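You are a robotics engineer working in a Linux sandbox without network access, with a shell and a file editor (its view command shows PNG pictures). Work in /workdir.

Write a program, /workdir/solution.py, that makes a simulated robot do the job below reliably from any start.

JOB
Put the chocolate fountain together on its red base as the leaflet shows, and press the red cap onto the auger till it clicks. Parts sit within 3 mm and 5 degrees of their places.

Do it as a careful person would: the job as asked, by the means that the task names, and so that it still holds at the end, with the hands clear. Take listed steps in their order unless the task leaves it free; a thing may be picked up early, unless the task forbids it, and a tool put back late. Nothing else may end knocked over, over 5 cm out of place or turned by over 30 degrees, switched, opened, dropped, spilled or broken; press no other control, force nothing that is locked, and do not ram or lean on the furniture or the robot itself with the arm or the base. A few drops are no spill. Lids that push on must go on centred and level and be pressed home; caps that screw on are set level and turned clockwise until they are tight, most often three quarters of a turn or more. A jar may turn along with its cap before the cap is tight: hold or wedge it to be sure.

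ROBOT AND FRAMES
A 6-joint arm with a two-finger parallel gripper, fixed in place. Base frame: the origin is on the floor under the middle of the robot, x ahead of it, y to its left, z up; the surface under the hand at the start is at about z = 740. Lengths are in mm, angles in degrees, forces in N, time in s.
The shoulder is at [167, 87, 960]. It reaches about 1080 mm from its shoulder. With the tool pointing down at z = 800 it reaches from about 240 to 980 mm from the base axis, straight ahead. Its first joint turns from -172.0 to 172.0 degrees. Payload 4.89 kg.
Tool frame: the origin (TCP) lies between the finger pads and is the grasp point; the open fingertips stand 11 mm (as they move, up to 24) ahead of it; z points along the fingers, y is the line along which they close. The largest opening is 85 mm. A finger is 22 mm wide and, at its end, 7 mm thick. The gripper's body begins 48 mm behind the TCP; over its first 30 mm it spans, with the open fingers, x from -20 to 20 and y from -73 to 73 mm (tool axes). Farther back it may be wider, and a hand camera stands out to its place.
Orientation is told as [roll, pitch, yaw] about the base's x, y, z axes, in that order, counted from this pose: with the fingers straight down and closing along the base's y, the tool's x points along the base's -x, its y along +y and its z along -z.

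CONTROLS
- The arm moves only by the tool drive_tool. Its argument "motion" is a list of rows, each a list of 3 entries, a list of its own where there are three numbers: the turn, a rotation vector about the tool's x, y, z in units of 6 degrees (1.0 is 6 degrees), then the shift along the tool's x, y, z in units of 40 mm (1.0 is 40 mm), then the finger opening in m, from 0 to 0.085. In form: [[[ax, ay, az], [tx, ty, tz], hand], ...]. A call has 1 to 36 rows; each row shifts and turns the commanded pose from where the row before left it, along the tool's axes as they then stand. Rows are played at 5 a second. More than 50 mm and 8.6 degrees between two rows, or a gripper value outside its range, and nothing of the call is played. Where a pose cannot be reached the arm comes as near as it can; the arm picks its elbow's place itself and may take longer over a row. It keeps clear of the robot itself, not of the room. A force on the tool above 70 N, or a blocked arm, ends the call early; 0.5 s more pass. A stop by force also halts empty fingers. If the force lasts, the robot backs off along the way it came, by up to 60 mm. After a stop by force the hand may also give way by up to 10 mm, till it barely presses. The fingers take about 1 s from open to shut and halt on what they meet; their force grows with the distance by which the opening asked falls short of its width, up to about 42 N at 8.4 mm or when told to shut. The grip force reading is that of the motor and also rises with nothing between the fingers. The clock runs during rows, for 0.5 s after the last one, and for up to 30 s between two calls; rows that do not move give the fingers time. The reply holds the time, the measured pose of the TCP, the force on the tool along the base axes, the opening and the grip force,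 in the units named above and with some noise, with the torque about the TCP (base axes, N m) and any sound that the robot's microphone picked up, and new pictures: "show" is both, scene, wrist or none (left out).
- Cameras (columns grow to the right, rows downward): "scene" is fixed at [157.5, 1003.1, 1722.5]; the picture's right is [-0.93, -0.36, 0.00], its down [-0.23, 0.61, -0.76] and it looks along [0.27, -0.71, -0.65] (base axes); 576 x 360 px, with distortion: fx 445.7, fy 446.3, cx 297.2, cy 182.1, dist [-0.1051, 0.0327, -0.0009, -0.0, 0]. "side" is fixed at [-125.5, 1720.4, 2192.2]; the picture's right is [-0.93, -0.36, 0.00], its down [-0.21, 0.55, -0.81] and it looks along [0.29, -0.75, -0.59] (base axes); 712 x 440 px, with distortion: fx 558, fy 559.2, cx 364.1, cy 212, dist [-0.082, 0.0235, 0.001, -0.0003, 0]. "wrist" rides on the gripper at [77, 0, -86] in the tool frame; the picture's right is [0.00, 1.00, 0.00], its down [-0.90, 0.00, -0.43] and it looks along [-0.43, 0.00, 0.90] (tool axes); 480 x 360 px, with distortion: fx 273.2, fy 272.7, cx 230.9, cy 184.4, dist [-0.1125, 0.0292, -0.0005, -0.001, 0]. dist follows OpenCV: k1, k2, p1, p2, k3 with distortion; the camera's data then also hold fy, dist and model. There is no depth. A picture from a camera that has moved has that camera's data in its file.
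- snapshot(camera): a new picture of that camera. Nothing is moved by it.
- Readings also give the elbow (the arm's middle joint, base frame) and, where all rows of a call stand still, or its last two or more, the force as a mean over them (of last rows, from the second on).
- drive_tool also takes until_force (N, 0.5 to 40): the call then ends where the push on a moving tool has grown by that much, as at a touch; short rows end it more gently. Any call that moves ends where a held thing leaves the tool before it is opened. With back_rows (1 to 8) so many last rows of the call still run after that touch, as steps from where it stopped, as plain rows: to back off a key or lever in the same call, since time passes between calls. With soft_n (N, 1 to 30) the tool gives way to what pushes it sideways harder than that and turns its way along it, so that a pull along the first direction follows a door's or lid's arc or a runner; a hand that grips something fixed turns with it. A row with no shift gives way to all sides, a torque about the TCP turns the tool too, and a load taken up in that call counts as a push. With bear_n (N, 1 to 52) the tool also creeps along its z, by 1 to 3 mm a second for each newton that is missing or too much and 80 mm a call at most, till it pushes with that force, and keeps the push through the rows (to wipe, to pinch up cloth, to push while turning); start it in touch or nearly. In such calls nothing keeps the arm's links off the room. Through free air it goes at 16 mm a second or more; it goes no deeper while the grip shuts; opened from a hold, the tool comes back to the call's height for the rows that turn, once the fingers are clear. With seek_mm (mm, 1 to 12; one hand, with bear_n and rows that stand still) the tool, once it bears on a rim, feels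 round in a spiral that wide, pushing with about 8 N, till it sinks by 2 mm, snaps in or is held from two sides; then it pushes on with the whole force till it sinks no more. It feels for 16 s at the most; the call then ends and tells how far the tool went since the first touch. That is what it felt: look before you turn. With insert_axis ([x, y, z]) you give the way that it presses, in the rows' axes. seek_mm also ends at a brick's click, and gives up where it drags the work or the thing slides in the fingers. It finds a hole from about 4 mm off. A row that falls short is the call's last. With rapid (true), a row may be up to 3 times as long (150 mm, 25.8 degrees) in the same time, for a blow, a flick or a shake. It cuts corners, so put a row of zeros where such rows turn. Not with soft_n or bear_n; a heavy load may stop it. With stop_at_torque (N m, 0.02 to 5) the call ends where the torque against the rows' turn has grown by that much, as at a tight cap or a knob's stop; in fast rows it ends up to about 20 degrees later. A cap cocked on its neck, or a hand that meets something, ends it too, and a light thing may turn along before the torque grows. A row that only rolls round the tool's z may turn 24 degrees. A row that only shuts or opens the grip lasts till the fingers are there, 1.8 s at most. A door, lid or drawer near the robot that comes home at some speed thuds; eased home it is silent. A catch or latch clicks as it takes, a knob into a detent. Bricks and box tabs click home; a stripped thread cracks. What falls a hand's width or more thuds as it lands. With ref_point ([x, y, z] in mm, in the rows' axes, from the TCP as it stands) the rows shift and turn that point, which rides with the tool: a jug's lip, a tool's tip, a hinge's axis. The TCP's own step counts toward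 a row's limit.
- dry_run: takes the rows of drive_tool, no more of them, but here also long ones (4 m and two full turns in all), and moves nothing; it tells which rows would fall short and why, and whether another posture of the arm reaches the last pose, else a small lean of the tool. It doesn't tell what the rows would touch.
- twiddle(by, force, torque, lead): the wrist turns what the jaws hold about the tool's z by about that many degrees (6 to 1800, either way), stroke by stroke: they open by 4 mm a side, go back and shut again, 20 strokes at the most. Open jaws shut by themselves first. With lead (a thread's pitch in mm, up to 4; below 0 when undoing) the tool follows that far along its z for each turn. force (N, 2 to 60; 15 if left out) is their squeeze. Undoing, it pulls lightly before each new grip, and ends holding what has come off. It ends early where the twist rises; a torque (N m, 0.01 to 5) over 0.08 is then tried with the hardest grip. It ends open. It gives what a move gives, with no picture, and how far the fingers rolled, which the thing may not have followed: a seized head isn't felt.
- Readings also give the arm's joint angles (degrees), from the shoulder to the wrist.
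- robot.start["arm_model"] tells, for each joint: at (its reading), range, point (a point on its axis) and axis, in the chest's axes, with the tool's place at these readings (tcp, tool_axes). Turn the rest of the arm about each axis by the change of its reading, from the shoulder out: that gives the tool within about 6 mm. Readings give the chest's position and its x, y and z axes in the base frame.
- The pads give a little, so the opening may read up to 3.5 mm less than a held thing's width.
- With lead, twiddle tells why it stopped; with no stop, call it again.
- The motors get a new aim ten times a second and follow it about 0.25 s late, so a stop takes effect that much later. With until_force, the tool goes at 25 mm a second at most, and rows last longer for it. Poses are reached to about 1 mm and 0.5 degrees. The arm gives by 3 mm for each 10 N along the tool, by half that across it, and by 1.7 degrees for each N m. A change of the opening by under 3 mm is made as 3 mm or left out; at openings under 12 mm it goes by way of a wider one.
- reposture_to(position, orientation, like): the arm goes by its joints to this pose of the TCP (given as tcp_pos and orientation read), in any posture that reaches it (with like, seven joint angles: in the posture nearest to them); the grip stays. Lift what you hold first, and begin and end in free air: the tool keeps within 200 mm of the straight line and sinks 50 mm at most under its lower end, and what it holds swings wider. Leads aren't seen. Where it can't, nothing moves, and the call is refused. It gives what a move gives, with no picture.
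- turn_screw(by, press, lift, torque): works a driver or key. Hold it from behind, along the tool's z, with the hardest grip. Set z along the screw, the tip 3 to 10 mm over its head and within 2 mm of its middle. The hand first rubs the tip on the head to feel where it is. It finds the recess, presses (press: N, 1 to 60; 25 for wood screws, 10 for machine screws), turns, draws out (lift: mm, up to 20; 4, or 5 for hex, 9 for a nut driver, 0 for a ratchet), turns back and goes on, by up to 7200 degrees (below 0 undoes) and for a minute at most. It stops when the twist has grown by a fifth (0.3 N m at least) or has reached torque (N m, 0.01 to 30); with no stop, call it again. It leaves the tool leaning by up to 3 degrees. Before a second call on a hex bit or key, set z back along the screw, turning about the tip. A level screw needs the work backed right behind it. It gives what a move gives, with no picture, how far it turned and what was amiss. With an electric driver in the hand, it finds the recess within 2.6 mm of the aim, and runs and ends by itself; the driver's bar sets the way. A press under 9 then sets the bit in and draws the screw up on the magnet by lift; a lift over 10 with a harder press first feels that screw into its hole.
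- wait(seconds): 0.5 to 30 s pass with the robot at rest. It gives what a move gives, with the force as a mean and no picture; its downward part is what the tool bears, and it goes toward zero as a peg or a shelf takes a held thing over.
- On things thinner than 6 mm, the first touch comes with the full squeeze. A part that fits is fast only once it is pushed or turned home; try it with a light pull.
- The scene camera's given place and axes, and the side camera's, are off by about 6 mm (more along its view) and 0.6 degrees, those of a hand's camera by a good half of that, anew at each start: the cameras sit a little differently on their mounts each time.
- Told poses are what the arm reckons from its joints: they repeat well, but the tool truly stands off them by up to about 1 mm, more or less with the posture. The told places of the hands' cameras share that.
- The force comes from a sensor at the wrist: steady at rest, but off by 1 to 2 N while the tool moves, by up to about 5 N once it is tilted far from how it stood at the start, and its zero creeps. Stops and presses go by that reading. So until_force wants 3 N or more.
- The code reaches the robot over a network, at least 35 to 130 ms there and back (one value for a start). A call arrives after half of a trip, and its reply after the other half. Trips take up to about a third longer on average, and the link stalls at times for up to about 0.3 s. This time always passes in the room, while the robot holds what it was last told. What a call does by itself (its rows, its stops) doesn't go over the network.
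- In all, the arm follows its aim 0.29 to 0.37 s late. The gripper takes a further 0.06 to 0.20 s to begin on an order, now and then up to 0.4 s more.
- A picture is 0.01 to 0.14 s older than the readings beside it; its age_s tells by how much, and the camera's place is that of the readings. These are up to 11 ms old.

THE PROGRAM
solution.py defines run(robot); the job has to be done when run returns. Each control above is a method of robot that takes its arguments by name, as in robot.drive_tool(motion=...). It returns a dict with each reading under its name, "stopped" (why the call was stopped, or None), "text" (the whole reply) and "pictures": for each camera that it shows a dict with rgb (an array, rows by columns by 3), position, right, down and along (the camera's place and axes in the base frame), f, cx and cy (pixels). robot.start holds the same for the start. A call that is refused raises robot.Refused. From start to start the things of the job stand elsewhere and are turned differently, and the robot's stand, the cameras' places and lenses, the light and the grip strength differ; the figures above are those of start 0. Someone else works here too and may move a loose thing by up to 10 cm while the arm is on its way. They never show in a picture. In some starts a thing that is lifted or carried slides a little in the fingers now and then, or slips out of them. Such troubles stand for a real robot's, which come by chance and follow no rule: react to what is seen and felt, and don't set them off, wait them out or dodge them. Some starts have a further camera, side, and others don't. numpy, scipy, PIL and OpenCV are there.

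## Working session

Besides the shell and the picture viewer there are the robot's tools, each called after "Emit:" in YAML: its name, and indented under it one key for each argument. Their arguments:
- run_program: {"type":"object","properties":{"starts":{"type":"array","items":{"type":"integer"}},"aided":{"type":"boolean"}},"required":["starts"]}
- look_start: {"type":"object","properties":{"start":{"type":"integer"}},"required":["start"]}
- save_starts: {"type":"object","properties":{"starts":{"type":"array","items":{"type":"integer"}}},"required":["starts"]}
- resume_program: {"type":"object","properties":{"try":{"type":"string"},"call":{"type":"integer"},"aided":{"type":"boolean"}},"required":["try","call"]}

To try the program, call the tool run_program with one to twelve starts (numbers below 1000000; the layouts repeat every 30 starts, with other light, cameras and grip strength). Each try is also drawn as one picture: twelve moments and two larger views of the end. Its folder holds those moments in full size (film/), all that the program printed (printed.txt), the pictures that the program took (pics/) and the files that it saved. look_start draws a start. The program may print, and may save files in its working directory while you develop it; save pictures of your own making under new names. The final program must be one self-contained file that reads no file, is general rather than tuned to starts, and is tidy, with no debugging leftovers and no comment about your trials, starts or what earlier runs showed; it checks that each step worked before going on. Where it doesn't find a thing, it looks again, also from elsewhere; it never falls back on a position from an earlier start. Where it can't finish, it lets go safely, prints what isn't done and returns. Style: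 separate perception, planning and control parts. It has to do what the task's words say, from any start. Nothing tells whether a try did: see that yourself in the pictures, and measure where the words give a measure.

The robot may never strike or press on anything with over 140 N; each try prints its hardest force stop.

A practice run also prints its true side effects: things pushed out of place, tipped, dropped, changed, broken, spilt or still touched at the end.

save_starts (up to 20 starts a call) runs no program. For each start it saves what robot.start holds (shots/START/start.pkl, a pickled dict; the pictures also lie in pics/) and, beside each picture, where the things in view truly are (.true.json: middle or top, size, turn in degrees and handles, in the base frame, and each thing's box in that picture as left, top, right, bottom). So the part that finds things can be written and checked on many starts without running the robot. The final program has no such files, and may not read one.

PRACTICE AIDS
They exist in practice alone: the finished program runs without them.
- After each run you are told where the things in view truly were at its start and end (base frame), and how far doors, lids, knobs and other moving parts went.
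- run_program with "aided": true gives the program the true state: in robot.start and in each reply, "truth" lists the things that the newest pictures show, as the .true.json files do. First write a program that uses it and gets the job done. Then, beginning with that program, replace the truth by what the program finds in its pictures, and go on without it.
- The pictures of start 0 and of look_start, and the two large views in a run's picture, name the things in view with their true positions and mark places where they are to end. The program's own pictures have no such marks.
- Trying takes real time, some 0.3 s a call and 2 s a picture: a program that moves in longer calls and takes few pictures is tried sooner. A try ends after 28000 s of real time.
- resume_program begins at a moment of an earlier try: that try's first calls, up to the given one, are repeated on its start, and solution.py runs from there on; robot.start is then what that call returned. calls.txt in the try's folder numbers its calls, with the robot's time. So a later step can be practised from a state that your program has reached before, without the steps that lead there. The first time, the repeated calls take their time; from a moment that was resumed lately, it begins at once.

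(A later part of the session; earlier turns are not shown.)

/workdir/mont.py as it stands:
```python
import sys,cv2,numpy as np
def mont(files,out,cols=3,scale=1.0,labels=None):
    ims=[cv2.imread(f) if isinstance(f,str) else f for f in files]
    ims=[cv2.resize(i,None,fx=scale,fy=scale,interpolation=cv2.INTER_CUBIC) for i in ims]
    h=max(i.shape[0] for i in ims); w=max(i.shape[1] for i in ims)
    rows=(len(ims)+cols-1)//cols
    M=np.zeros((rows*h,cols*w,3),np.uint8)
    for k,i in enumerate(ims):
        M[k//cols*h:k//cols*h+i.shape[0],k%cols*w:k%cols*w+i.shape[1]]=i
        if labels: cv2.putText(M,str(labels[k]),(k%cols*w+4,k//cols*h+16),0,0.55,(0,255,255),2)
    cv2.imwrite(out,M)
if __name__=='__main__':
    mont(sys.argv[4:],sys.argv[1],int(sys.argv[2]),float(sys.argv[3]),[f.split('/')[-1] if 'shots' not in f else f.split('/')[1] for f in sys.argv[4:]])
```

```bash
cd /workdir && cat src/30_planning.py src/40_control.py
```

```text
# ======================================================================================
# Planning
# ======================================================================================

APPROACH = 55.0                 # length of the straight way into a grip and out of it
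TAKING_ROOM = 14.0              # by how much the fingers open wider than the part to take it
LEAVING_ROOM = 8.0              # and to leave it
FIRM_INSET = 22.0               # how far inside the board's edge the middle of the base has to stand
NUDGE = 42.0                    # the farthest that the base is moved to get there
ROW_TURN = 7.0                  # the most that one row turns the tool
SIGHT = turn(-14 * Y)           # its z is a line of sight, in the tool frame, that passes clear of the fingers


def subdivided(path, stride):
    """The path with poses put in, no more than stride apart."""
    poses = [path[0]]
    for start, end in zip(path, path[1:]):
        travel, rotation = origin_of(end) - origin_of(start), rotation_of(inverse(start) @ end)
        count = int(np.ceil(max(np.linalg.norm(travel) / stride, np.linalg.norm(rotation) / ROW_TURN, 1e-3)))
        poses += [shift(travel * k / count) @ start @ turn(rotation * k / count) for k in range(1, count + 1)]
    return poses


def backed_off(tool, distance=APPROACH):
    return tool @ shift(-distance * Z)


class Kinematics:
    """The arm's joint angles for a tool pose, elbow up and wrist as at the start."""

    def __init__(self, start):
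        model = start["arm_model"]
        point, axis = np.array(model["point"]), np.array(model["axis"])
        self.foot = start["chest position"] + point[0]
        self.limits = np.delete(model["range"], 2, axis=0) + np.array([(5, -5), (5, -5), (14, -8),
                                                                      (90, -20), (190, -10), (6, -6)])
        self.upper, self.fore = (np.linalg.norm(np.cross(point[b] - point[a], axis[1])) for a, b in ((1, 3), (3, 4)))
        self.side = (point[5] - point[0]) @ axis[1]
        self.link = (point[5] - point[6]) @ axis[5]
        self.hand = (model["tcp"] - point[5]) @ axis[6]

    def solve(self, tool):
        """The joint angles and the middles of the wrist's housings, or None if the pose is out of reach."""
        across, along = tool[:3, 0], axis_of(tool)
        wrist = origin_of(tool) - self.hand * along - self.foot
        pan = azimuth_of(wrist) - np.degrees(np.arcsin(min(self.side / np.hypot(*wrist[:2]), 1)))
        ahead, aside = heading(pan), heading(pan + 90)
        link = unit(np.cross(aside, along))
        end = wrist + self.link * link
        out, up = end @ ahead, end[2]
        bend = np.arccos(np.clip((out ** 2 + up ** 2 - self.upper ** 2 - self.fore ** 2)
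                                 / (2 * self.upper * self.fore), -1, 1))
        lean = np.arctan2(out, up) - np.arctan2(self.fore * np.sin(bend), self.upper + self.fore * np.cos(bend))
        joints = np.degrees([np.radians(pan), lean, bend, lean + bend + np.arctan2(-link[2], -link @ ahead),
                             np.arccos(np.clip(along @ aside, -1, 1)),
                             np.arctan2(np.cross(link, across) @ along, link @ across)])
        if out < 150 or (joints < self.limits[:, 0]).any() or (joints > self.limits[:, 1]).any():
            return None
        return joints, self.foot + np.array([wrist, end, end - self.side * aside])

    def follows(self, path):
        """Whether the arm can go through the poses without a joint flipping over."""
        solutions = [self.solve(tool) for tool in path]
        return all(solutions) and np.abs(np.diff([joints for joints, _ in solutions], axis=0)).max(initial=0) < 60

    def strain(self, tool):
        """A measure of how awkward the arm's posture is."""
        _, _, bend, _, swing, roll = self.solve(tool)[0]
        return (roll / 120) ** 2 + ((swing - 90) / 60) ** 2 + (max(45 - bend, 0) / 25) ** 2


@dataclass(frozen=True, eq=False)
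class Grip:
    """A way to hold a part: its body in the tool frame, and how wide it is between the pads."""

    part: Part
    load: Body
    width: float
    cost: float


def side_grips(part):
    """Grips across the part's axis, with the tool along that axis or slanted to it."""
    for (rank, (lowest, width)), slant in product(enumerate(part.holds), (0, 25, 35, 45, 55, 65, 75, 90)):
        cosine, sine = np.cos(np.radians(slant)), np.sin(np.radians(slant))
        for depth, side in product((11, 7, 3), (1, -1)) if slant else [(11, 1)]:
            height = lowest + depth * cosine + FINGER_HALF_WIDTH * sine
            pose = shift(Z * (fingertip(width) - depth)) @ turn((180 - side * slant) * Y) @ shift(-height * Z)
            yield Grip(part, Body(part.shape, pose), width, rank / 2 + slant / 25 + (11 - depth) / 12 + (side < 0) / 4)


def end_grips(part):
    """Grips by the two ends, for a short part that lies where its sides can't be reached."""
    width = part.shape.height
    for offset, depth in product((0, 4, -4, 8, -8), (7, 3)):
        pose = shift((offset, 0, fingertip(width) - depth)) @ turn(90 * X) @ shift(-part.shape.middle)
        for flip in (0, 180):
            yield Grip(part, Body(part.shape, turn(flip * Z) @ pose), width, 1 + abs(offset) / 6 + (7 - depth) / 6)


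@dataclass(frozen=True, eq=False)
class Move:
    """A tool pose at which a part is taken or left, the pose in free air from which the hand
    comes, and the one to which it goes on."""

    grip: Grip
    before: np.ndarray
    tool: np.ndarray
    after: np.ndarray
    cost: float


class Planner:
    """Chooses viewpoints, grips and routes that the arm reaches and that keep clear of the scene."""

    def __init__(self, start, scene, mount):
        self.kinematics, self.scene, self.mount = Kinematics(start), scene, mount

    def clearance(self, tool, opening, things, load=None):
        """The least distance (up to 50) of the hand, the wrist and the load from the things."""
        boxes = np.concatenate([finger_boxes(opening), HAND_BOXES])
        housings, to_tool, least = self.kinematics.solve(tool)[1], inverse(tool), 50.0
        for thing in things:
            if np.linalg.norm(thing.middle - housings, axis=1).min() < thing.extent + HOUSING_RADIUS + least:
                least = min(least, np.linalg.norm(thing.skin[:, None] - housings, axis=2).min() - HOUSING_RADIUS)
            points = mapped(to_tool, thing.skin)
            near = points[(np.abs(points - (20, 0, -85)) < np.array([85, 75, 115]) + least).all(1)][:, None]
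            gaps = np.maximum(np.maximum(boxes[:, 0] - near, near - boxes[:, 1]), 0)
            least = np.sqrt((gaps ** 2).sum(2).min(initial=max(least, 0) ** 2))
            if load:
                near = points[np.linalg.norm(points - load.middle, axis=1) < load.extent + least]
                least = load.shape.distance(mapped(inverse(load.pose), near)).min(initial=least)
        return least

    def headroom(self, tool, opening, load=None):
        """The least height of the hand, the wrist and the load over the board or the table."""
        boxes = np.concatenate([finger_boxes(opening), HAND_BOXES])
        corners = [np.where(upper, boxes[:, 1], boxes[:, 0]) for upper in product((False, True), repeat=3)]
        points = np.concatenate([mapped(tool, np.concatenate(corners + ([load.skin] if load else []))),
                                 self.kinematics.solve(tool)[1] - HOUSING_RADIUS * Z])
        return (points[:, 2] - self.scene.ground(points)).min()

    def leeway(self, tool, opening, things, load=None):
        return min(self.clearance(tool, opening, things, load), self.headroom(tool, opening, load))

    def route(self, start, goal, opening, things, load=None):
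        """A clear path from start to goal, as low as may be, or None."""
        ends = [self.leeway(tool, opening, things, load) if self.kinematics.solve(tool) else 0 for tool in (start, goal)]
        rotation = rotation_of(inverse(start) @ goal)
        turns = [rotation, rotation - 360 * unit(rotation)][:1 + int(np.linalg.norm(rotation) > 10)]
        rises, draws = (None, 0, 40, 80, 130, 190, 260), (0, 0.12, 0.25)
        for growth, rise, draw, rotation in product((0.15, 0), rises, draws, turns):
            above = [origin_of(tool) * (1 - draw, 1 - draw, 1) for tool in (start, goal)]
            if rise is not None:
                above = [np.array([x, y, max(start[2, 3], goal[2, 3]) + rise]) for x, y, _ in above]
            between = [frame((start @ turn(share * rotation))[:3, :3], above[0] + share * (above[1] - above[0]))
                       for share in (0, 1 / 3, 2 / 3, 1)]
            path = [start, *between, goal]
            poses = subdivided(path, 20.0)[1:]
            if self.kinematics.follows(poses) and all(
                    self.leeway(tool, opening, things, load) >= min(30, *(
                        0.8 * end + growth * np.linalg.norm(origin_of(tool - pose)) for end, pose in zip(ends, (start, goal))))
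                    for tool in poses):
                return path[1:]
        return None

    def viewpoints(self, target, way, distance, things, spin=0):
        """Tool poses from which the camera sees the target from about that way and that far, best first."""
        options = []
        swings = [(0, 0), *product((10, 20, 32), range(0, 360, 45))]
        for (swing, azimuth), scale, twist in product(swings, (1, 1.25, 0.85), (0, 40, -40, 90, -90)):
            options.append((swing / 10 + abs(scale - 1) * 5 + abs(twist) / 80, swing, azimuth, scale, twist))
        for _, swing, azimuth, scale, twist in sorted(options):
            towards = axis_of(aligned(np.eye(4), way) @ leaning(azimuth, swing))
            tool = aligned(turn((azimuth_of(target) + spin + twist) * Z) @ TOOL_DOWN, -towards) @ inverse(SIGHT)
            eye = target + towards * distance * scale
            tool = shift(eye - mapped(tool, origin_of(self.mount.pose))) @ tool
            if self.kinematics.solve(tool) and self.leeway(tool, FULL_OPENING, things) > 25:
                yield tool

    def best_move(self, grip, body, course, room, limit):
        """The cheapest move at the body, if any costs less than limit; course(tool) gives its free-air poses."""
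        square = shift(origin_of(body.pose)) @ turn(azimuth_of(body.axis) * Z) @ turn(angle_between(body.axis, Z) * Y)
        moves = []
        for spin in range(0, 360, 15):
            tool = square @ turn(spin * Z) @ inverse(grip.load.pose)
            before, after = course(tool)
            if tool[2, 2] < 0.1 and self.kinematics.follows([before, tool, after]):
                moves.append(Move(grip, before, tool, after, max(map(self.kinematics.strain, (before, tool, after)))))
        best, things, opening = None, self.scene.things(grip.part), grip.width + room
        for move in sorted(moves, key=lambda move: move.cost):
            if move.cost >= limit:
                break
            gap = min(self.headroom(move.tool, grip.width), self.headroom(move.tool, opening))
            if gap < 1 or self.clearance(move.tool, opening, [body]) < 1:
                continue
            cost = move.cost + 2 / gap
            for tool in [move.tool, *subdivided([move.before, move.tool, move.after], 25.0)]:
                if cost < limit:
                    gap = self.clearance(tool, opening, things)
                    cost = max(cost, move.cost + 10 / gap) if gap > 1.5 else np.inf
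            if cost < limit:
                best, limit = replace(move, cost=cost), cost
        return best

    def taking(self, grip, lift, limit=np.inf):
        body = self.scene.parts[grip.part]
        return self.best_move(grip, body, lambda tool: (backed_off(tool), shift(lift) @ tool), TAKING_ROOM, limit)

    def leaving(self, grip, goal, rise, limit=np.inf):
        return self.best_move(grip, goal, lambda tool: (shift(rise) @ tool, backed_off(tool)), LEAVING_ROOM, limit)

    def transfer(self, grips, lift, goal, rise):
        """The best move that takes a part such that it can then be left at goal, or None."""
        best, limit = None, np.inf
        for grip in sorted(grips, key=lambda grip: grip.cost):
            take = grip.cost < limit and self.taking(grip, lift, limit - grip.cost)
            leave = take and self.leaving(grip, goal, rise, limit - grip.cost - take.cost)
            if leave:
                best, limit = take, grip.cost + take.cost + leave.cost
        return best

    def free_spots(self, part):
        """Places on the board, the roomiest first."""
        spots = mapped(self.scene.board.pose, lattice((80, 300, 0), 20.0) + BOARD_THICKNESS * Z)
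        others = np.concatenate([thing.skin[::5] for thing in self.scene.things(part)])
        room = np.linalg.norm((spots[:, None] - others)[..., :2], axis=2).min(1)
        way = np.linalg.norm(spots - self.scene.parts[part].middle, axis=1)
        return spots[np.argsort(way / 10 - np.minimum(room, 120))]

    def firm_place(self):
        """A level place for the base, near by and well inside the board's edge; None if it stands so already."""
        base = self.scene.parts[BASE]
        foot = origin_of(base.pose)
        if self.scene.inset(foot) > FIRM_INSET and angle_between(base.axis, Z) < 2:
            return None
        spots = foot * (1, 1, 0) + BOARD_Z * Z + lattice((NUDGE, NUDGE, 0), 2.0)
        others = np.concatenate([thing.skin[::3] for thing in self.scene.things(BASE)])
        room = np.linalg.norm((spots[:, None] - others)[..., :2], axis=2).min(1) - BASIN_SHAPE.radius
        way = np.linalg.norm((spots - foot)[:, :2], axis=1)
        merit = np.minimum(self.scene.inset(spots), 2 * FIRM_INSET) + 3 * np.minimum(room, 10) - way / 10
        return replace(base, pose=aligned(base.pose, Z, spots[np.where(way <= NUDGE, merit, -np.inf).argmax()]))

# ======================================================================================
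# Control
# ======================================================================================

FAST, SLOW, GUARDED, CREEP = 36.0, 10.0, 4.0, 2.0    # mm a row
TOUCH = 5.0                                          # the push at which a guarded move stops
MAX_ROWS = 36


class Arm:
    """Drives the tool along paths and keeps track of the commanded pose."""

    def __init__(self, robot):
        self.robot, self.reading = robot, robot.start
        self.aim, self.opening, self.sounds = self.tool, FULL_OPENING, []
        picture = robot.start["pictures"]["wrist"]
        axes = Rotation.from_matrix(np.array([picture[name] for name in ("right", "down", "along")]).T).as_matrix()
        self.mount = Mount(inverse(self.tool) @ frame(axes, picture["position"]))

    @property
    def tool(self):
        axes = Rotation.from_euler("xyz", self.reading["orientation"], degrees=True).as_matrix()
        return frame(axes, self.reading["tcp_pos"]) @ TOOL_DOWN

    @property
    def width(self):
        return self.reading["grip_width"]

    def drive(self, path=(), stride=FAST, rest=0, show="none", **options):
        """Follow the path, then stand still for some rows; tells whether it went without a stop."""
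        poses = subdivided([self.aim, *path], stride)
        poses += [poses[-1]] * rest
        while len(poses) > 1:
            part, poses = poses[:MAX_ROWS + 1], poses[MAX_ROWS:]
            steps = [inverse(start) @ end for start, end in zip(part, part[1:])]
            rows = [[(rotation_of(step) / 6).tolist(), (origin_of(step) / 40).tolist(), self.opening / 1000]
                    for step in steps]
            self.reading = self.robot.drive_tool(motion=rows, show=show if len(poses) <= 1 else "none", **options)
            self.sounds.append(str(self.reading.get("heard")))
            self.settle(part)
            if self.reading["stopped"]:
                return False
        return True

    def settle(self, poses):
        """Work out where the commanded pose has come to lie on the poses just played."""
        tool, self.aim = self.tool, poses[-1]
        if self.reading["stopped"]:
            self.aim = min(subdivided(poses, 0.2), key=lambda pose: np.linalg.norm(origin_of(pose - tool)))
        off = inverse(self.aim) @ tool
        if np.linalg.norm(origin_of(off)) > 1.2 or np.linalg.norm(rotation_of(off)) > 0.5:
            self.aim = tool

    def touch(self, goal, stride=CREEP, force=TOUCH):
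        """Go straight towards goal; tells whether something was met."""
        return not self.drive([goal], stride, until_force=force)

    def feel(self, way):
        """Feel round for the hole that the held part has missed, pushing along way."""
        self.drive(rest=4, bear_n=9, seek_mm=4, insert_axis=(way @ self.aim[:3, :3]).tolist())
        self.drive([shift(-6 * way) @ self.aim], GUARDED)

    def set_fingers(self, opening):
        self.opening = min(opening, FULL_OPENING)
        self.drive(rest=3)

    def look(self, path=()):
        """Follow the path and take a picture at its end; None if the arm was stopped."""
        if self.drive(path, rest=3, show="wrist"):
            return View(self.reading["pictures"]["wrist"], self.tool, self.width, self.mount)
        return None
```

```bash
cd /workdir && cat src/50_job.py dev/debug.py dev/kit.py dev/plankit.py build.sh
```

```text
# ======================================================================================
# The job
# ======================================================================================

ATTEMPTS = 6
HOVER = 12.0                    # how far over the point of entry a part is lined up
LIFT = 40.0
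WORK_AREAS = ((700, 100), (620, -200), (620, 380), (480, 100))
SEARCH_ORDER = (BASE, BASIN, LARGE_TIER, MIDDLE_TIER, SMALL_TIER, CROWN, AUGER, CAP, TOWER)
CALIBRATION_LOOKS = ((180, 30, 0), (110, 25, 70), (30, 12, 135), (0, 0, 0), (250, 28, -70), (200, 10, -135))


def log(*a):
    pass


class Setback(Exception):
    """A step has not worked, and may be tried again."""


class Job:
    def __init__(self, robot):
        self.arm, self.scene = Arm(robot), Scene()
        self.planner = Planner(robot.start, self.scene, self.arm.mount)
        self.grip = None

    # ---- Getting about and looking ----

    @property
    def obstacles(self):
        return self.scene.things(self.grip.part) if self.grip else self.scene.things()

    def route_to(self, tool, opening=None):
        load, width = (self.grip.load, self.grip.width) if self.grip else (None, opening or self.arm.opening)
        return self.planner.route(self.arm.aim, tool, width, self.obstacles, load)

    def look_from(self, path):
        if path is None:
            raise Setback("there is no clear way for the arm")
        view = self.arm.look(path)
        if view is None:
            raise Setback("the arm was stopped on its way")
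        return view

    def look_at(self, target, way, distance, spin=0, body=None):
        """A picture of the target, from a place where no other thing hides the body."""
        if self.arm.opening < FULL_OPENING and self.planner.leeway(self.arm.aim, FULL_OPENING, self.obstacles) > 8:
            self.arm.opening = FULL_OPENING
        blockers = [thing for thing in self.obstacles if body and thing is not body]
        for tool in self.planner.viewpoints(target, way, distance, self.obstacles, spin):
            eye = origin_of(tool @ self.arm.mount.pose)
            if body and any(thing.hides(body.point(body.shape.height)[None], eye)[0] for thing in blockers):
                continue
            path = self.route_to(tool)
            if path:
                return self.look_from(path)
        raise Setback("there is no place to look from")

    def overview(self, rows=(-70, 110), span=290):
        """Pictures that cover the board and the table round it."""
        views = []
        for count, ahead in enumerate(rows):
            for aside in (-span, 0, span)[::(-1) ** count]:
                target = mapped(self.scene.board.pose, np.array([ahead, aside, 0]))
                views.append(self.look_at(target, axis_of(leaning(180, 14)), 420))
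        return views

    def close_views(self, body):
        home = -heading(azimuth_of(body.middle))
        if abs(body.axis[2]) < 0.3:
            ways = [Z + 0.6 * body.axis, Z - 0.6 * body.axis]
        else:
            middle = unit(Z + body.axis * np.sign(body.axis[2]) + 0.4 * home)
            ways = [middle + side * np.cross(Z, home) for side in (0.42, -0.42)]
        ways.sort(key=lambda way: -way @ (origin_of(self.arm.aim) - body.middle))
        return [self.look_at(body.middle, unit(way), 150 + 1.2 * body.extent, body=body) for way in ways]

    # ---- Finding things ----

    def survey(self):
        scene, views = self.scene, []
        for x, y in WORK_AREAS:
            views.append(self.look_at(np.array([x, y, TABLE_Z]), axis_of(leaning(180, 20)), 560))
            if scene.find_board(views, (x, y)):
                break
        else:
            raise Setback("the board is not to be seen")
        views += self.overview()
        scene.find_board(views, scene.board.middle)
        scene.find_leaflet(views)
        self.search_all(views)
        if BASE not in scene.parts:
            raise Setback("the base is not to be seen")
        views += self.calibrate()
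        scene.find_board(views, scene.board.middle)
        scene.find_leaflet(views)
        self.search_all(views, SEARCH_ORDER[1:])

    def search_all(self, views, parts=SEARCH_ORDER):
        for part in parts:
            self.scene.parts.pop(part, None)
        for part in parts:
            body = self.scene.search(part, views, self.scene.board.middle, (200, 480))
            log('search', part.name, body and (body.middle, round(body.support, 2)))
            if body and body.support > 0.7 * SEEN:
                self.scene.parts[part] = body

    def calibrate(self):
        """Look at the base with the hand turned in many ways, and so learn how the camera sits."""
        base, views = self.scene.parts[BASE], []
        for azimuth, tilt, spin in CALIBRATION_LOOKS:
            way = axis_of(leaning(azimuth_of(base.middle) + azimuth, tilt))
            views.append(self.look_at(base.point(60), way, 270, spin))
        mount, others = self.arm.mount.pose, self.scene.things(BASE)
        rough = best_matches([base], views, lattice((9, 9, 9), 3.0), 3.0)
        base = fit(rough, views, others, reaches=(10, 8, 6, 4, 4, 3, 2, 2, 1.5, 1.5), calibrate=True)[0]
        supports = [support_in(view, base, others=others) for view in views]
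        log('calibrated', origin_of(self.arm.mount.pose), base.middle, angle_between(base.axis, Z), np.array(supports))
        if min(supports) < SEEN:
            self.arm.mount.pose = mount
            raise Setback("the base did not keep still for the calibration")
        self.scene.parts[BASE] = base
        return views

    def inspect(self, part):
        """Measure the part from close by, and look for it if it is not where it was; gives the views."""
        scene = self.scene
        for attempt in range(ATTEMPTS):
            if part in scene.parts:
                views, others = self.close_views(scene.parts[part]), scene.things(part)
                body = pin_down(scene.parts[part], views, others)
                supports = [support_in(view, body, others=others) for view in views]
                log('inspect', part.name, body.middle, body.axis, np.array(supports), 'moved', body.middle - scene.parts[part].middle)
                if min(supports) > SEEN:
                    scene.parts[part] = body
                    return views
                body = scene.search(part, views[-1:], scene.parts[part].middle, (TILE, TILE))
                log('near search', body and (body.middle, body.support))
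                if body and body.support > 1.3 * SEEN and attempt < 2:
                    scene.parts[part] = body
                    continue
            body = scene.search(part, self.overview(), scene.board.middle, (270, 540), fallen=True)
            log('wide search', body and (body.middle, body.axis, body.support))
            if body and body.support > 0.7 * SEEN:
                scene.parts[part] = body
            else:
                scene.parts.pop(part, None)
        raise Setback(f"the {part.name} is not to be found")

    # ---- Handling ----

    def take(self, move, views):
        """Grip a part and lift it."""
        arm, scene, grip = self.arm, self.scene, move.grip
        planned, others = scene.parts[grip.part], scene.things(grip.part)
        path = self.route_to(move.before, max(arm.opening, grip.width + TAKING_ROOM))
        arm.opening = grip.width + TAKING_ROOM
        view = self.look_from(path)
        body = scene.parts[grip.part] = fit([planned], [*views, view], others)[0]
        support = support_in(view, body, others=others)
        log('pre-grasp', support, body.middle - planned.middle, 'slant', grip.load.axis, move.cost)
        if support < 0.8 * SEEN:
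            raise Setback(f"the {grip.part.name} has moved")
        tool = shift(body.middle - planned.middle) @ move.tool
        arm.touch(tool, GUARDED)
        if np.linalg.norm(origin_of(arm.tool - tool)) < 3:
            arm.set_fingers(0)
        if arm.opening or abs(arm.width - grip.width) > 3:
            arm.set_fingers(grip.width + TAKING_ROOM)
            arm.drive([move.before], SLOW)
            raise Setback(f"the fingers did not close on the {grip.part.name}")
        self.grip = replace(grip, load=centred(body.moved(inverse(arm.tool)), grip.load))
        self.check_load(self.look_from([]))
        if not arm.drive([shift(origin_of(move.after - move.tool)) @ arm.aim], SLOW):
            raise Setback(f"the {grip.part.name} did not come up")

    def check_load(self, view):
        load = held_body(view, self.grip.load)
        log('load', load.support, load.middle - self.grip.load.middle, angle_between(load.axis, self.grip.load.axis))
        if abs(self.arm.width - self.grip.width) > 4:
            raise Setback(f"the {self.grip.part.name} has slipped out")
        if load.support > 0.7 * SEEN:
            self.grip = replace(self.grip, load=load)

    @property
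    def held(self):
        return self.grip.load.moved(self.arm.tool)

    def tool_for(self, goal):
        """The tool pose, turned the least from the present one, that puts the load at goal."""
        load = self.grip.load.pose
        return aligned(self.arm.aim @ load, goal.axis, origin_of(goal.pose)) @ inverse(load)

    def release(self, body):
        arm, grip = self.arm, self.grip
        arm.set_fingers(grip.width + LEAVING_ROOM)
        self.scene.parts[grip.part], self.grip = body, None
        arm.drive([backed_off(arm.aim)], SLOW)

    def set_down(self, goal):
        """Lower the load onto the board, and let go of it."""
        self.check_load(self.look_from([]))
        tool = self.tool_for(goal)
        self.arm.drive([shift(HOVER * Z) @ tool], SLOW)
        self.arm.touch(shift(-8 * Z) @ tool, CREEP)
        self.release(self.held)

    def line_up(self):
        """Bring the load over its place on the fountain."""
        part = self.grip.part
        for _ in range(3):
            goal = self.scene.place_of(part)
            move = self.planner.leaving(self.grip, goal, goal.axis * (part.entry + HOVER))
            if move is None:
                raise Setback(f"the {part.name} can't be put on as it is held")
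            view = self.look_from(self.route_to(move.before))
            self.check_load(view)
            seen = self.scene.follow_stack([view], [self.held])
            log('hover', seen, self.scene.debug, move.cost)
            hover = shift(goal.axis * (part.entry + HOVER)) @ self.tool_for(self.scene.place_of(part))
            off = inverse(self.arm.aim) @ hover
            if np.linalg.norm(origin_of(off)) < 6 and np.linalg.norm(rotation_of(off)) < 4:
                self.arm.drive([hover], SLOW)
                return
        raise Setback(f"the {part.name} keeps slipping")

    def lower(self):
        """Lower the load down the fountain's axis; tells whether it got to its place."""
        arm, goal = self.arm, self.scene.place_of(self.grip.part)

        def gap():
            return (origin_of(self.held.pose) - origin_of(goal.pose)) @ goal.axis

        def push(force):
            arm.touch(shift(-(gap() + 4 + force / 2) * goal.axis) @ arm.aim, GUARDED, force)
            log('gap', gap())
            return gap() < 2

        if push(TOUCH) or push(2 * TOUCH):
            return True
        self.check_load(self.look_from([]))
        if gap() > 2:
            arm.feel(-goal.axis)
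        return push(TOUCH)

    def put_on(self):
        part = self.grip.part
        for _ in range(3):
            self.line_up()
            hover = self.arm.aim
            if self.lower():
                self.release(self.scene.place_of(part))
                return
            self.arm.drive([hover], SLOW)
        raise Setback(f"the {part.name} does not go on")

    # ---- The steps ----

    def level_base(self):
        """Stand the base firmly on the board, if it is perched on the edge."""
        for _ in range(ATTEMPTS):
            goal = self.planner.firm_place()
            if goal is None:
                return
            views = self.inspect(BASE)
            move = self.planner.taking(next(side_grips(BASE)), 20 * Z)
            self.take(move, views)
            self.set_down(self.planner.firm_place())
            self.inspect(BASE)
            return

    def install(self, part):
        scene = self.scene
        for _ in range(ATTEMPTS):
            try:
                views = self.inspect(part)
                aside, up, tilt = scene.misfit(part)
                if aside < 15:
                    scene.follow_stack(views, [scene.parts[part]])
                    log('misfit', part.name, np.array(scene.misfit(part)), scene.debug)
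                if scene.is_seated(part):
                    scene.parts[part] = replace(scene.parts[part], pose=aligned(scene.parts[part].pose, scene.place_of(part).axis, origin_of(scene.place_of(part).pose)))
                    scene.built.append(part)
                    return
                goal = scene.place_of(part)
                rise = goal.axis * (part.entry + HOVER)
                lift = rise - up * goal.axis if aside < 15 else LIFT * Z
                move = self.planner.transfer(side_grips(part), lift, goal, rise)
                if move:
                    self.take(move, views)
                    self.put_on()
                else:
                    self.lay_out(part, views)
            except Setback as setback:
                log('SETBACK', setback)
                self.recover()
        raise Setback(f"the {part.name} is not on")

    def lay_out(self, part, views):
        """Move a part that can't be put on from where it lies to a free place on the board."""
        body = self.scene.parts[part]
        grips = [*side_grips(part), *(end_grips(part) if part is CAP else ())]
        for spot in self.planner.free_spots(part)[:60:20]:
            goal = self.scene.resting(part, spot, False)[0]
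            move = self.planner.transfer(grips, LIFT * Z, goal, LIFT * Z)
            if move:
                self.take(move, views)
                self.look_from(self.route_to(self.planner.leaving(self.grip, goal, LIFT * Z).before))
                self.set_down(goal)
                return
        raise Setback(f"the {part.name} is out of the fingers' reach")

    def recover(self):
        if self.grip and abs(self.arm.width - self.grip.width) > 4:
            self.scene.parts.pop(self.grip.part)
            self.grip = None
        elif self.grip:
            raise RuntimeError("still holding")

    def press_cap(self):
        arm, cap = self.arm, self.scene.parts[CAP]
        top = cap.point(CAP_SHAPE.height + fingertip(0))
        tool = aligned(turn(azimuth_of(top) * Z) @ TOOL_DOWN, -cap.axis, top)
        path = self.route_to(backed_off(tool, 30), arm.opening)
        arm.opening = 0
        self.look_from(path)
        arm.touch(backed_off(tool, -8), CREEP)
        for force in (15, 25, 35, 44, 52):
            arm.drive(rest=8, bear_n=force)
            if "snap" in "".join(arm.sounds):
                break
        arm.drive([backed_off(tool, 60)], SLOW)

    def run(self):
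        for _ in range(3):
            try:
                self.survey()
                break
            except Setback as setback:
                log('SETBACK', setback)
        self.level_base()
        for part in ORDER[1:]:
            self.install(part)
        self.press_cap()


def run(robot):
    Job(robot).run()


import pickle, time
np.set_printoptions(precision=2, suppress=True, linewidth=200)
_n = [0, 0]
_TRUTH = {}
def log(*a):
    open('log.txt', 'a').write(' '.join(str(round(x, 2)) if isinstance(x, float) else str(x) for x in a) + '\n')
_STD = ('text','truth','pictures','t','tcp_pos','orientation','force','torque','grip_width','grasp_force','joint angles','elbow','chest position','chest axes','mean force','stopped')
class Spy:
    def __init__(self, robot): self.robot, self.start, self.Refused = robot, robot.start, robot.Refused
    def __getattr__(self, name):
        def call(**k):
            d = getattr(self.robot, name)(**k); _n[0] += 1
            ex = {a: b for a, b in d.items() if a not in _STD and not a.startswith('joints allow') and not a.startswith('stopped')}
            opt = {a: b for a, b in k.items() if a not in ('motion', 'show')}
            log('   #%d' % _n[0], d.get('t'), len(k.get('motion', ())), opt or '', d.get('tcp_pos'), d.get('orientation'), 'F', d.get('force'), 'w', d.get('grip_width'), (d.get('stopped') or '')[:110], ex or '')
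            for t in d.get('truth') or (): _TRUTH[t['name']] = t
            if d.get('pictures'):
                pickle.dump({a: b for a, b in d.items() if a != 'text'}, open('p%03d.pkl' % _n[0], 'wb'))
            return d
        return call

_run = run
def run(robot):
    import traceback
    t0 = time.process_time()
    try: _run(Spy(robot))
    except Exception: log(traceback.format_exc()); print(traceback.format_exc()[-400:])
    log('cpu', time.process_time() - t0)
import sys,glob,pickle,os,time,json
sys.path.insert(0,'/workdir')
exec(''.join(open(f).read() for f in sorted(glob.glob('/workdir/src/*.py'))))
from mont import mont
np.set_printoptions(precision=2,suppress=True,linewidth=200)
MOUNT0=frame(Rotation.from_matrix(np.array([[0,1,0],[-0.9024,0,-0.4309],[-0.4309,0,0.9024]]).T).as_matrix(),(77,0,-86.6))
KEY=dict(base=BASE,basin=BASIN,au=AUGER,tw=TOWER,lt=LARGE_TIER,mt=MIDDLE_TIER,st=SMALL_TIER,cr=CROWN,cap=CAP)
TN=dict(base='fountain base',basin='fountain basin',au='auger',tw='fountain tower',lt='large tier',mt='middle tier',st='small tier',cr='fountain crown',cap='auger cap')
def load(f,mount,mode='tool'):
    d=pickle.load(open(f,'rb')); w=d['pic']
    cam=frame(Rotation.from_matrix(np.array([w['right'],w['down'],w['along']]).T).as_matrix(),w['position'])
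    tool=frame(d['R'],d['p'])
    if mode=='cam': tool=cam@inverse(MOUNT0)
    if mode=='mix': tool=frame((cam@inverse(MOUNT0))[:3,:3],d['p'])
    return View(w,tool,d['w'],mount)
def truth(s):
    T={}
    for f in glob.glob(f'/workdir/shots/{s%30}/pics/*.true.json'):
        for t in json.load(open(f))['things']: T[t['name']]=t
    if os.path.exists(f'/workdir/runs/008_start{s%30}/truth.pkl'): T.update(pickle.load(open(f'/workdir/runs/008_start{s%30}/truth.pkl','rb')))
    return T
def draw(view,bodies,S=3,crop=None,others=(),fingers=False,gam=0.8):
    im=cv2.resize((255*(view.rgb[:,:,::-1]/255)**gam).astype('u1'),None,fx=S,fy=S,interpolation=cv2.INTER_CUBIC)
    for b in bodies:
        P,u,n,sg=view.trace(b,3.0,[*others,*(o for o in bodies if o is not b)])
        if not len(u): continue
        m,c=view.layer(b.shape.tone).nearest_edge(u,n,sg,1.5)
        for p,mm,cc in zip(u,m,c):
            cv2.circle(im,tuple(np.round(((p+0.5)*S-0.5)).astype(int)),1 if S>2 else 0,(0,255,0) if abs(mm)<0.7 and cc>0.4 else (255,0,255),-1)
    if fingers:
        for box in finger_boxes(view.opening):
            c=view.lens(mapped(inverse(view.mount.pose),np.array(list(product(*box.T)))))
            cv2.polylines(im,[cv2.convexHull(np.round((c+.5)*S-.5).astype(np.int32))],True,(255,255,0))
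    if crop:
        c=np.clip(view.project(bodies[0].middle),crop,np.array([480,360])-crop).astype(int); im=im[(c[1]-crop)*S:(c[1]+crop)*S,(c[0]-crop)*S:(c[0]+crop)*S]
    return im.copy()
def rload(d,n,mount):
    r=pickle.load(open(f'/workdir/runs/{d}/p{n:03d}.pkl','rb'))
    tool=frame(Rotation.from_euler('xyz',r['orientation'],degrees=True).as_matrix(),r['tcp_pos'])@TOOL_DOWN
    v=View(r['pictures']['wrist'],tool,r['grip_width'],mount); v.truth={t['name']:t for t in r.get('truth') or ()}
    return v
def mount_of(d,o):
    v=pickle.load(open(f'/workdir/runs/{d}/p001.pkl','rb')); return Mount(frame(MOUNT0[:3,:3],o))
load_=load
exec(open('/workdir/dev/kit.py').read())
st=pickle.load(open('shots/7/start.pkl','rb')); K=Kinematics(st)
def true_scene(s):
    T=truth(s); sc=Scene(); t=T['dark draining board']; sc.board=Body(BOARD,shift((*t['centre'][:2],740))@turn(Z*(t['yaw']+90)))
    t=T['fountain leaflet']; sc.leaflet=Body(LEAFLET,shift((*t['centre'][:2],TABLE_Z))@turn(Z*(t['yaw']+90))@shift(-96*X))
    for k,p in KEY.items():
        t=T[TN[k]]; sc.parts[p]=Body(p.shape,shift(t['centre'])@leaning(0 if k=='tw' else 180,0 if k=='base' else t['tilt'])@shift(-p.shape.middle))
    return sc
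#!/bin/sh
# build.sh [extra files]: concatenates src/*.py (and dev extras) into solution.py
cd /workdir && cat src/*.py "$@" > solution.py && python -m py_compile solution.py && rm -rf __pycache__
```

View /workdir/start0/pics/000_scene.png

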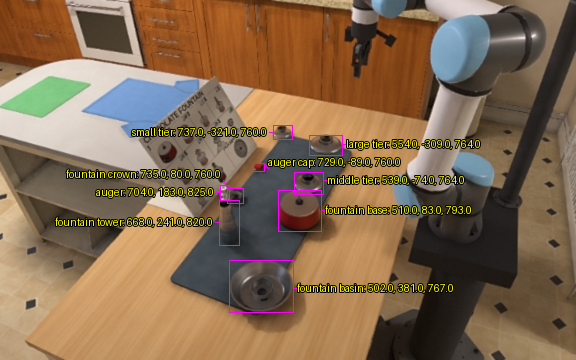

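```bash
cd /workdir && cat runs/010_start7/log.txt | cut -c1-220 | head -120; ls runs/010_start7 | head -50; cat dev/t_search.py dev/t_held.py dev/t_plan.py
```

```text
   #1 4.7 20  [594.3, 108.1, 1188.0] [-3.0, -5.8, 7.9] F [-0.2, 0.4, -0.6] w 85.0  
   #2 9.0 17  [603.9, -279.6, 1060.3] [5.3, 0.7, -21.8] F [0.3, 0.2, 0.0] w 85.0  
   #3 12.5 14  [616.7, 33.5, 1061.0] [-0.9, 0.0, 2.7] F [0.1, -0.1, -0.4] w 85.0  
   #4 16.1 14  [620.0, 344.6, 1059.8] [-6.1, 1.5, 25.3] F [-0.1, -0.1, 0.0] w 85.0  
   #5 19.0 11  [801.8, 334.3, 1059.8] [-5.0, 0.7, 20.1] F [-0.5, -0.1, -0.4] w 85.0  
   #6 22.5 14  [796.7, 27.0, 1060.7] [-0.4, 0.0, 1.6] F [-0.1, 0.5, 0.1] w 85.0  
   #7 26.1 14  [786.1, -281.5, 1061.0] [4.3, 0.7, -17.6] F [0.3, 0.3, -0.4] w 85.0  
search base (array([663.26,  32.2 , 791.55]), np.float64(0.54))
search basin (array([631.89, 255.61, 763.1 ]), np.float64(0.62))
search large tier (array([ 652.3 , -318.29,  764.  ]), np.float64(0.5))
search middle tier (array([ 564.81, -124.43,  761.25]), np.float64(0.49))
search small tier (array([ 779.3 , -272.96,  764.01]), np.float64(0.48))
search crown (array([ 752.01, -174.29,  758.08]), np.float64(0.47))
search auger (array([807.4 , 153.74, 824.26]), np.float64(0.48))
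search cap (array([792.56,  -5.44, 759.41]), np.float64(0.35))
search tower (array([809.89, 233.8 , 818.39]), np.float64(0.41))
   #8 49.7 17  [627.7, 30.7, 980.0] [0.0, -16.1, 2.7] F [1.1, 0.1, 0.5] w 85.0  
   #9 53.8 17  [652.6, 145.4, 940.1] [-18.9, 32.2, 65.1] F [-1.3, 0.0, 0.1] w 85.0  
   #10 58.0 17  [652.4, 87.7, 974.2] [12.1, 10.7, 140.1] F [-0.6, 0.7, -0.1] w 85.0  
   #11 63.9 26  [717.6, 34.3, 974.8] [0.0, 14.2, 2.6] F [-0.3, -0.3, 0.2] w 85.0  
   #12 68.1 17  [662.5, -87.6, 936.6] [21.1, 34.3, -58.3] F [2.1, 0.4, 1.3] w 85.0  
   #13 72.2 17  [601.2, -19.4, 964.2] [4.7, 23.0, -130.6] F [1.1, 0.0, 0.5] w 85.0  
calibrated [ 78.81  -0.58 -89.09] [659.39  33.16 793.46] 0.17 [0.76 0.75 0.78 0.82 0.72 0.75]
search basin (array([625.29, 255.88, 766.45]), np.float64(0.61))
search large tier (array([ 648.68, -317.54,  765.81]), np.float64(0.43))
search middle tier (array([ 562.51, -123.4 ,  764.18]), np.float64(0.52))
search small tier (array([ 777.1 , -271.33,  765.62]), np.float64(0.38))
search crown (array([ 749.94, -171.78,  760.06]), np.float64(0.47))
search auger (array([802.44, 155.04, 824.71]), np.float64(0.43))
search cap (array([789.07,  -3.42, 760.31]), np.float64(0.42))
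search tower (array([804.  , 234.71, 820.6 ]), np.float64(0.35))
   #14 108.8 29  [673.2, 213.4, 906.5] [22.6, 2.8, 25.4] F [0.8, -0.7, 1.2] w 85.0  
   #15 112.3 14  [629.7, 319.9, 906.0] [-22.8, 2.9, 18.8] F [-0.6, -0.2, 0.0] w 85.0  
inspect basin [627.36 256.31 767.41] [-0.  0.  1.] [0.83 0.82] moved [2.06 0.43 0.95]
   #16 116.2 11  [627.5, 255.7, 831.7] [-0.4, 0.0, 17.7] F [-0.3, 0.0, 0.8] w 72.4  
pre-grasp 0.65 [-0.    0.2  -0.03] slant [ 0.  0. -1.] 0.24
   #17 120.0 14 {'until_force': 5.0} [627.7, 255.9, 777.5] [-0.4, 0.0, 17.7] F [0.1, -0.3, 0.7] w 72.4  
   #18 121.9 3  [627.8, 255.5, 777.5] [-0.3, 0.0, 17.7] F [-1.8, 0.0, 2.9] w 58.4  
   #19 123.2 3  [627.7, 255.5, 777.4] [-0.3, 0.0, 17.7] F [-0.9, 0.3, 2.9] w 58.4  
load 0.29 [-0.78  0.    0.55] 0.69
   #20 125.1 4  [627.2, 255.3, 816.9] [-0.3, 0.0, 17.7] F [-0.4, -0.2, -2.0] w 58.4  
   #21 129.5 17  [658.0, 32.7, 877.1] [0.0, 0.7, -3.4] F [-0.4, -0.2, -1.3] w 58.1  
load 0.29 [-0.09  0.    0.24] 0.04
hover False (np.float64(0.2610318247314204), array([0.3 , 0.59, 0.02])) 0.86
   #22 130.8 1  [658.7, 32.9, 879.2] [0.0, 0.7, -3.4] F [0.0, -0.2, -1.4] w 58.1  
   #23 133.9 12 {'until_force': 5.0} [659.4, 33.4, 839.5] [0.0, 0.7, -3.4] F [0.4, -0.2, -1.2] w 58.1 stopped in row 12: the force on the tool changed by as much as was asked; the commanded pose now lies on the r 
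gap -0.88
   #24 135.4 3  [659.3, 33.4, 839.5] [0.0, 0.7, -3.4] F [0.1, 0.3, 0.3] w 66.5  
   #25 137.4 6  [659.7, 33.4, 895.1] [0.0, 0.7, -3.4] F [-0.3, 0.3, 0.0] w 66.5  
   #26 140.7 11  [684.3, 93.5, 969.1] [-22.9, 2.5, -0.5] F [-1.6, -0.7, 1.0] w 85.0  
   #27 144.3 14  [690.3, -22.1, 970.4] [22.7, 2.3, 6.2] F [1.1, 0.5, 1.2] w 85.0  
inspect basin [658.76  33.69 829.  ] [-0.01  0.01  1.  ] [0.73 0.73] moved [-0.57  0.45 -0.46]
misfit basin [ 0.41 -0.46  0.62] (np.float64(0.4920896649331145), array([-0.31,  0.13, -0.  ]))
   #28 147.7 11  [841.9, 107.4, 957.8] [22.6, 2.7, 14.0] F [0.7, -0.3, 1.5] w 85.0  
   #29 151.2 14  [821.9, 215.3, 957.3] [-23.0, 2.5, 7.4] F [-0.9, 0.0, 0.2] w 85.0  
inspect auger [803.2  153.88 825.2 ] [0.   0.01 1.  ] [0.53 0.58] moved [ 0.76 -1.16  0.49]
   #30 155.4 11  [804.8, 154.5, 940.1] [-0.4, 0.1, 7.1] F [-0.3, 0.3, 0.6] w 37.4  
pre-grasp 0.56 [-0.03  0.16  0.37] slant [ 0.  0. -1.] 0.43
   #31 159.0 14 {'until_force': 5.0} [804.3, 154.1, 885.5] [-0.4, 0.1, 7.1] F [-0.3, 0.1, 0.8] w 37.4  
   #32 160.9 3  [804.2, 154.1, 885.5] [-0.3, 0.1, 7.1] F [0.0, 0.2, 0.9] w 23.4  
   #33 162.3 3  [804.2, 154.1, 885.5] [-0.3, 0.1, 7.1] F [-0.1, 0.3, 1.1] w 23.4  
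load 0.27 [-0.2   0.    0.64] 0.03
   #34 164.0 4  [804.4, 154.4, 925.8] [-0.4, 0.1, 7.1] F [-0.4, 0.0, -0.5] w 23.4  
   #35 167.7 14  [659.0, 34.3, 987.5] [-0.4, -0.4, -12.8] F [0.1, 0.1, 0.4] w 23.4  
load 0.29 [ 2.5  0.  -1.4] 0.56
hover True (np.float64(0.8503160902376903), array([-0.2 ,  0.47,  0.32])) 0.2
   #36 168.9 1  [662.5, 34.1, 986.6] [-0.2, 0.3, -12.8] F [-0.3, -0.4, -0.1] w 23.4  
   #37 171.4 10 {'until_force': 5.0} [662.1, 33.7, 958.7] [-0.2, 0.0, -12.8] F [-0.5, -0.7, 1.9] w 23.4 stopped in row 10: the force on the tool changed by as much as was asked; the commanded pose now lies on the r 
gap 3.74
   #38 172.7 4 {'until_force': 10.0} [662.1, 33.6, 958.4] [-0.1, 0.0, -12.8] F [-0.2, -0.4, 2.9] w 23.4 stopped in row 3: the force on the tool changed by as much as was asked; the commanded pose now lies on the ro 
gap 3.44
   #39 174.0 3  [662.1, 33.5, 958.5] [-0.1, 0.0, -12.8] F [-0.4, -0.1, 2.4] w 23.4  
load 0.34 [ 0.92  0.   -0.78] 0.82
   #40 191.5 4 {'bear_n': 9, 'seek_mm': 4, 'insert_axis': [-0.004832957907947865, 1.2956601926948266e-05, 0.9999883211067945]} [661.6, 32.3, 957.3] [0.4, -0.3, -13.2] F [0.4, 2.4, 6.3] w 23.4  {'the tool went since the f
   #41 192.7 2  [662.3, 32.6, 960.3] [0.1, 0.1, -12.7] F [0.9, 2.2, -0.8] w 23.4  
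   #42 193.9 4 {'until_force': 5.0} [662.1, 32.4, 957.4] [-0.1, 0.1, -12.7] F [0.6, 0.8, 1.4] w 23.4 stopped in row 4: the force on the tool changed by as much as was asked; the commanded pose now lies on the ro 
gap 3.24
   #43 195.3 3  [661.4, 33.1, 985.9] [-0.6, 0.1, -12.8] F [-0.4, -0.4, -0.1] w 23.4  
   #44 197.6 8  [661.8, 33.3, 985.6] [-0.2, -0.5, -12.8] F [-0.1, 0.1, -0.3] w 23.4  
load 0.36 [ 0.07  0.   -1.1 ] 0.17
hover True (np.float64(0.836650755977663), array([ 0.08, -0.22, -0.1 ])) 0.2
   #45 198.8 1  [661.7, 33.2, 984.5] [-0.2, -0.5, -12.8] F [0.3, 0.1, 0.1] w 23.4  
   #46 201.2 10 {'until_force': 5.0} [662.3, 32.7, 957.3] [-0.2, -0.5, -12.8] F [0.0, -0.1, 0.8] w 23.4 stopped in row 9: the force on the tool changed by as much as was asked; the commanded pose now lies on the ro 
gap 4.3
   #47 202.4 4 {'until_force': 10.0} [662.3, 32.6, 957.1] [-0.1, -0.6, -12.8] F [-0.5, 0.3, 1.6] w 23.4 stopped in row 3: the force on the tool changed by as much as was asked; the commanded pose now lies on the ro 
gap 4.09
   #48 203.8 3  [662.3, 32.6, 957.2] [-0.2, -0.6, -12.8] F [-0.5, 0.0, 1.3] w 23.4  
load 0.36 [ 0.7   0.   -0.51] 0.72
   #49 221.5 4 {'bear_n': 9, 'seek_mm': 4, 'insert_axis': [0.006465177084342801, 1.5588994794500797e-05, 0.9999791004027282]} [663.3, 32.1, 956.0] [0.0, 0.1, -12.7] F [-3.4, -0.4, 8.2] w 23.4  {'the tool went since the f
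   #50 222.7 2  [663.4, 32.0, 957.5] [-0.1, 0.1, -13.2] F [-2.3, -0.9, -0.5] w 23.4  
   #51 223.9 3 {'until_force': 5.0} [663.9, 32.2, 955.9] [0.0, -0.4, -13.1] F [0.4, 0.0, 1.9] w 23.4 stopped in row 3: the force on the tool changed by as much as was asked; the commanded pose now lies on the ro 
gap 3.41
   #52 225.2 3  [662.0, 33.4, 984.4] [0.1, -0.2, -13.1] F [-0.5, -0.2, -0.1] w 23.4  
   #53 227.6 8  [662.2, 33.2, 983.4] [-0.1, -0.9, -13.1] F [0.4, -0.1, -0.2] w 23.4  
load 0.33 [ 0.66  0.   -1.53] 0.24
hover True (np.float64(0.8031791898685013), array([0.03, 0.03, 0.07])) 0.2
   #54 228.8 1  [662.9, 33.6, 982.0] [-0.1, -1.9, -13.5] F [-0.4, -0.7, 0.0] w 23.4  
   #55 231.3 10 {'until_force': 5.0} [662.4, 33.2, 955.7] [-0.1, -2.0, -13.5] F [0.2, -1.0, 0.6] w 23.4 stopped in row 10: the force on the tool changed by as much as was asked; the commanded pose now lies on the r 
gap 4.54
   #56 232.5 4 {'until_force': 10.0} [662.6, 33.0, 955.4] [-0.1, -2.0, -13.5] F [0.6, -0.3, 1.5] w 23.4 stopped in row 3: the force on the tool changed by as much as was asked; the commanded pose now lies on the ro 
gap 4.24
   #57 233.8 3  [662.6, 33.0, 955.6] [-0.1, -2.0, -13.5] F [0.5, -0.6, 0.9] w 23.4  
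load 0.37 [ 0.87  0.   -0.37] 1.59
   #58 251.3 4 {'bear_n': 9, 'seek_mm': 4, 'insert_axis': [0.030811155962455008, -0.00013200837686516473, 0.9995252149105815]} [662.9, 32.7, 954.3] [0.4, -1.7, -14.3] F [0.1, 1.0, 7.4] w 23.4  {'the tool went since the f
   #59 252.4 2  [661.9, 31.9, 956.3] [0.4, -1.9, -13.7] F [-0.3, 2.0, -0.4] w 23.4  
   #60 253.7 4 {'until_force': 5.0} [662.5, 31.6, 954.6] [0.4, -2.0, -13.7] F [0.2, 0.4, 2.0] w 23.4 stopped in row 4: the force on the tool changed by as much as was asked; the commanded pose now lies on the ro 
gap 3.8
   #61 255.0 3  [663.6, 33.7, 981.8] [-0.4, -1.8, -13.2] F [0.2, -0.4, -0.7] w 23.4  
SETBACK the auger does not go on
Traceback (most recent call last):
  File "solution.py", line 1339, in install
    self.put_on()
    ~~~~~~~~~~~^^
  File "solution.py", line 1303, in put_on
    raise Setback(f"the {part.name} does not go on")
<run_path>.Setback: the auger does not go on

During handling of the above exception, another exception occurred:

Traceback (most recent call last):
calls.txt
film
film.png
log.txt
p001.pkl
p002.pkl
p003.pkl
p004.pkl
p005.pkl
p006.pkl
p007.pkl
p008.pkl
p009.pkl
p010.pkl
p011.pkl
p012.pkl
p013.pkl
p014.pkl
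p015.pkl
p016.pkl
p019.pkl
p021.pkl
p026.pkl
p027.pkl
p028.pkl
p029.pkl
p030.pkl
p033.pkl
p035.pkl
p039.pkl
p044.pkl
p048.pkl
p053.pkl
p057.pkl
pics
printed.txt
solution.py
exec(open('/workdir/dev/kit.py').read())
M=pickle.load(open('dev/mounts.pkl','rb'))
for s in M:
    T=truth(s); m=Mount(MOUNT0.copy()); V=[load(f,m) for f in sorted(glob.glob(f'runs/008_start{s}/ov?.pkl'))]
    sc=Scene(); t0=time.time(); sc.find_board(V[1:3],(700,100)); print(s,'board',sc.board.support.round(2),(sc.board.middle-T['dark draining board']['centre'])[:2],end=' ')
    for k in ('base','basin','lt','mt','st','tw','cr','au','cap'):
        t0=time.time();b=sc.search(KEY[k],V,sc.board.middle,(200,480)); t=T[TN[k]]; e=np.linalg.norm(b.middle-t['centre'])
        sc.parts[KEY[k]]=b
        print('|',k,'%.1f%s'%(e,'!!!' if e>6 else ''),'/'.join('%.0f:%.0f'%(100*a.support,100*c.support) for a,c in zip(*sc.debug)),'%.0fs'%(time.time()-t0),end=' ')
        if k=='base':
            m.pose=M[s]; sc.parts[BASE]=pin_down(b,V,[]); sc.find_board(V,sc.board.middle); sc.find_leaflet(V); print('leaf %.2f'%sc.leaflet.support,(mapped(sc.leaflet.pose,96*X)-T['fountain leaflet']['centre'])[:2],end=' ')
    print()
exec(open('/workdir/dev/kit.py').read())
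d='010_start7'; m=Mount(MOUNT0.copy()); V=[rload(d,n,m) for n in range(8,14)]
b=fit([Body(BASE_SHAPE,shift((659,33,749)))],V,reaches=(8,8,6,4,4,3,2,2,1.5,1.5),calibrate=True)[0]
def rep(n,v,load):
    t0=time.time();held_body(v,load); print(n,' | '.join('%.2f %s %.1f'%(h.support,h.middle-load.middle,rotation_of(h.pose@inverse(load.pose))[1]) for h in DBG),'%.1fs'%(time.time()-t0))
V=[rload(d,n,m) for n in (28,29,30)]; a=pin_down(Body(AUGER_SHAPE,shift((803,154,749))),V,[])
load=a.moved(inverse(rload(d,33,m).tool))
for n in (33,35,39,44,48,57): rep(n,rload(d,n,m),load)
for k,c in dict(basin=(626.94,256.24),au=(803,154),tw=(805.5,233.5),lt=(648.8,-316.05),mt=(561,-122.4),st=(774.7,-271.15),cr=(747.5,-172.2)).items():
    V=[load_(f'runs/007_start7/{k}_pre.pkl',m)]+[load_(f'runs/008_start7/{k}{i}.pkl',m) for i in (0,1)]
    a=pin_down(Body(KEY[k].shape,shift((*c,749))),V,[]); g=load_(f'runs/007_start7/{k}_grip.pkl',m); load=a.moved(inverse(g.tool)); load=centred(load,load)
    for n in ('grip','lift','hover','in'): rep(k+' '+n,load_(f'runs/007_start7/{k}_{n}.pkl',m),load)
d='009_start7'; a=pin_down(Body(CAP_SHAPE,shift((788,-4,760))@leaning(-119.5,90)@shift(-14*Z)),[rload(d,n,m) for n in (2,3,5)],[]); print(a.middle,a.support)
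load=a.moved(inverse(rload(d,8,m).tool)); load=centred(load,load)
for n in (8,11,13): rep(n,rload(d,n,m),load); rep('flipped',rload(d,n,m),load.moved(turn(180*Y,load.middle)))
exec(open('/workdir/dev/kit.py').read())
st=pickle.load(open('shots/7/start.pkl','rb')); K=Kinematics(st)
for f in ('cal2','cal4','cal7'):
    d=pickle.load(open(f'runs/008_start7/{f}.pkl','rb')); print(K.solve(frame(d['R'],d['p']))[0],d['q'])
def true_scene(s):
    T=truth(s); sc=Scene(); t=T['dark draining board']; sc.board=Body(BOARD,shift((*t['centre'][:2],740))@turn(Z*(t['yaw']+90)))
    t=T['fountain leaflet']; sc.leaflet=Body(LEAFLET,shift((*t['centre'][:2],TABLE_Z))@turn(Z*(t['yaw']+90))@shift(-96*X))
    for k,p in KEY.items():
        t=T[TN[k]]; sc.parts[p]=Body(p.shape,shift(t['centre'])@leaning(0 if k=='tw' else 180,0 if k=='base' else t['tilt'])@shift(-p.shape.middle))
    return sc
```

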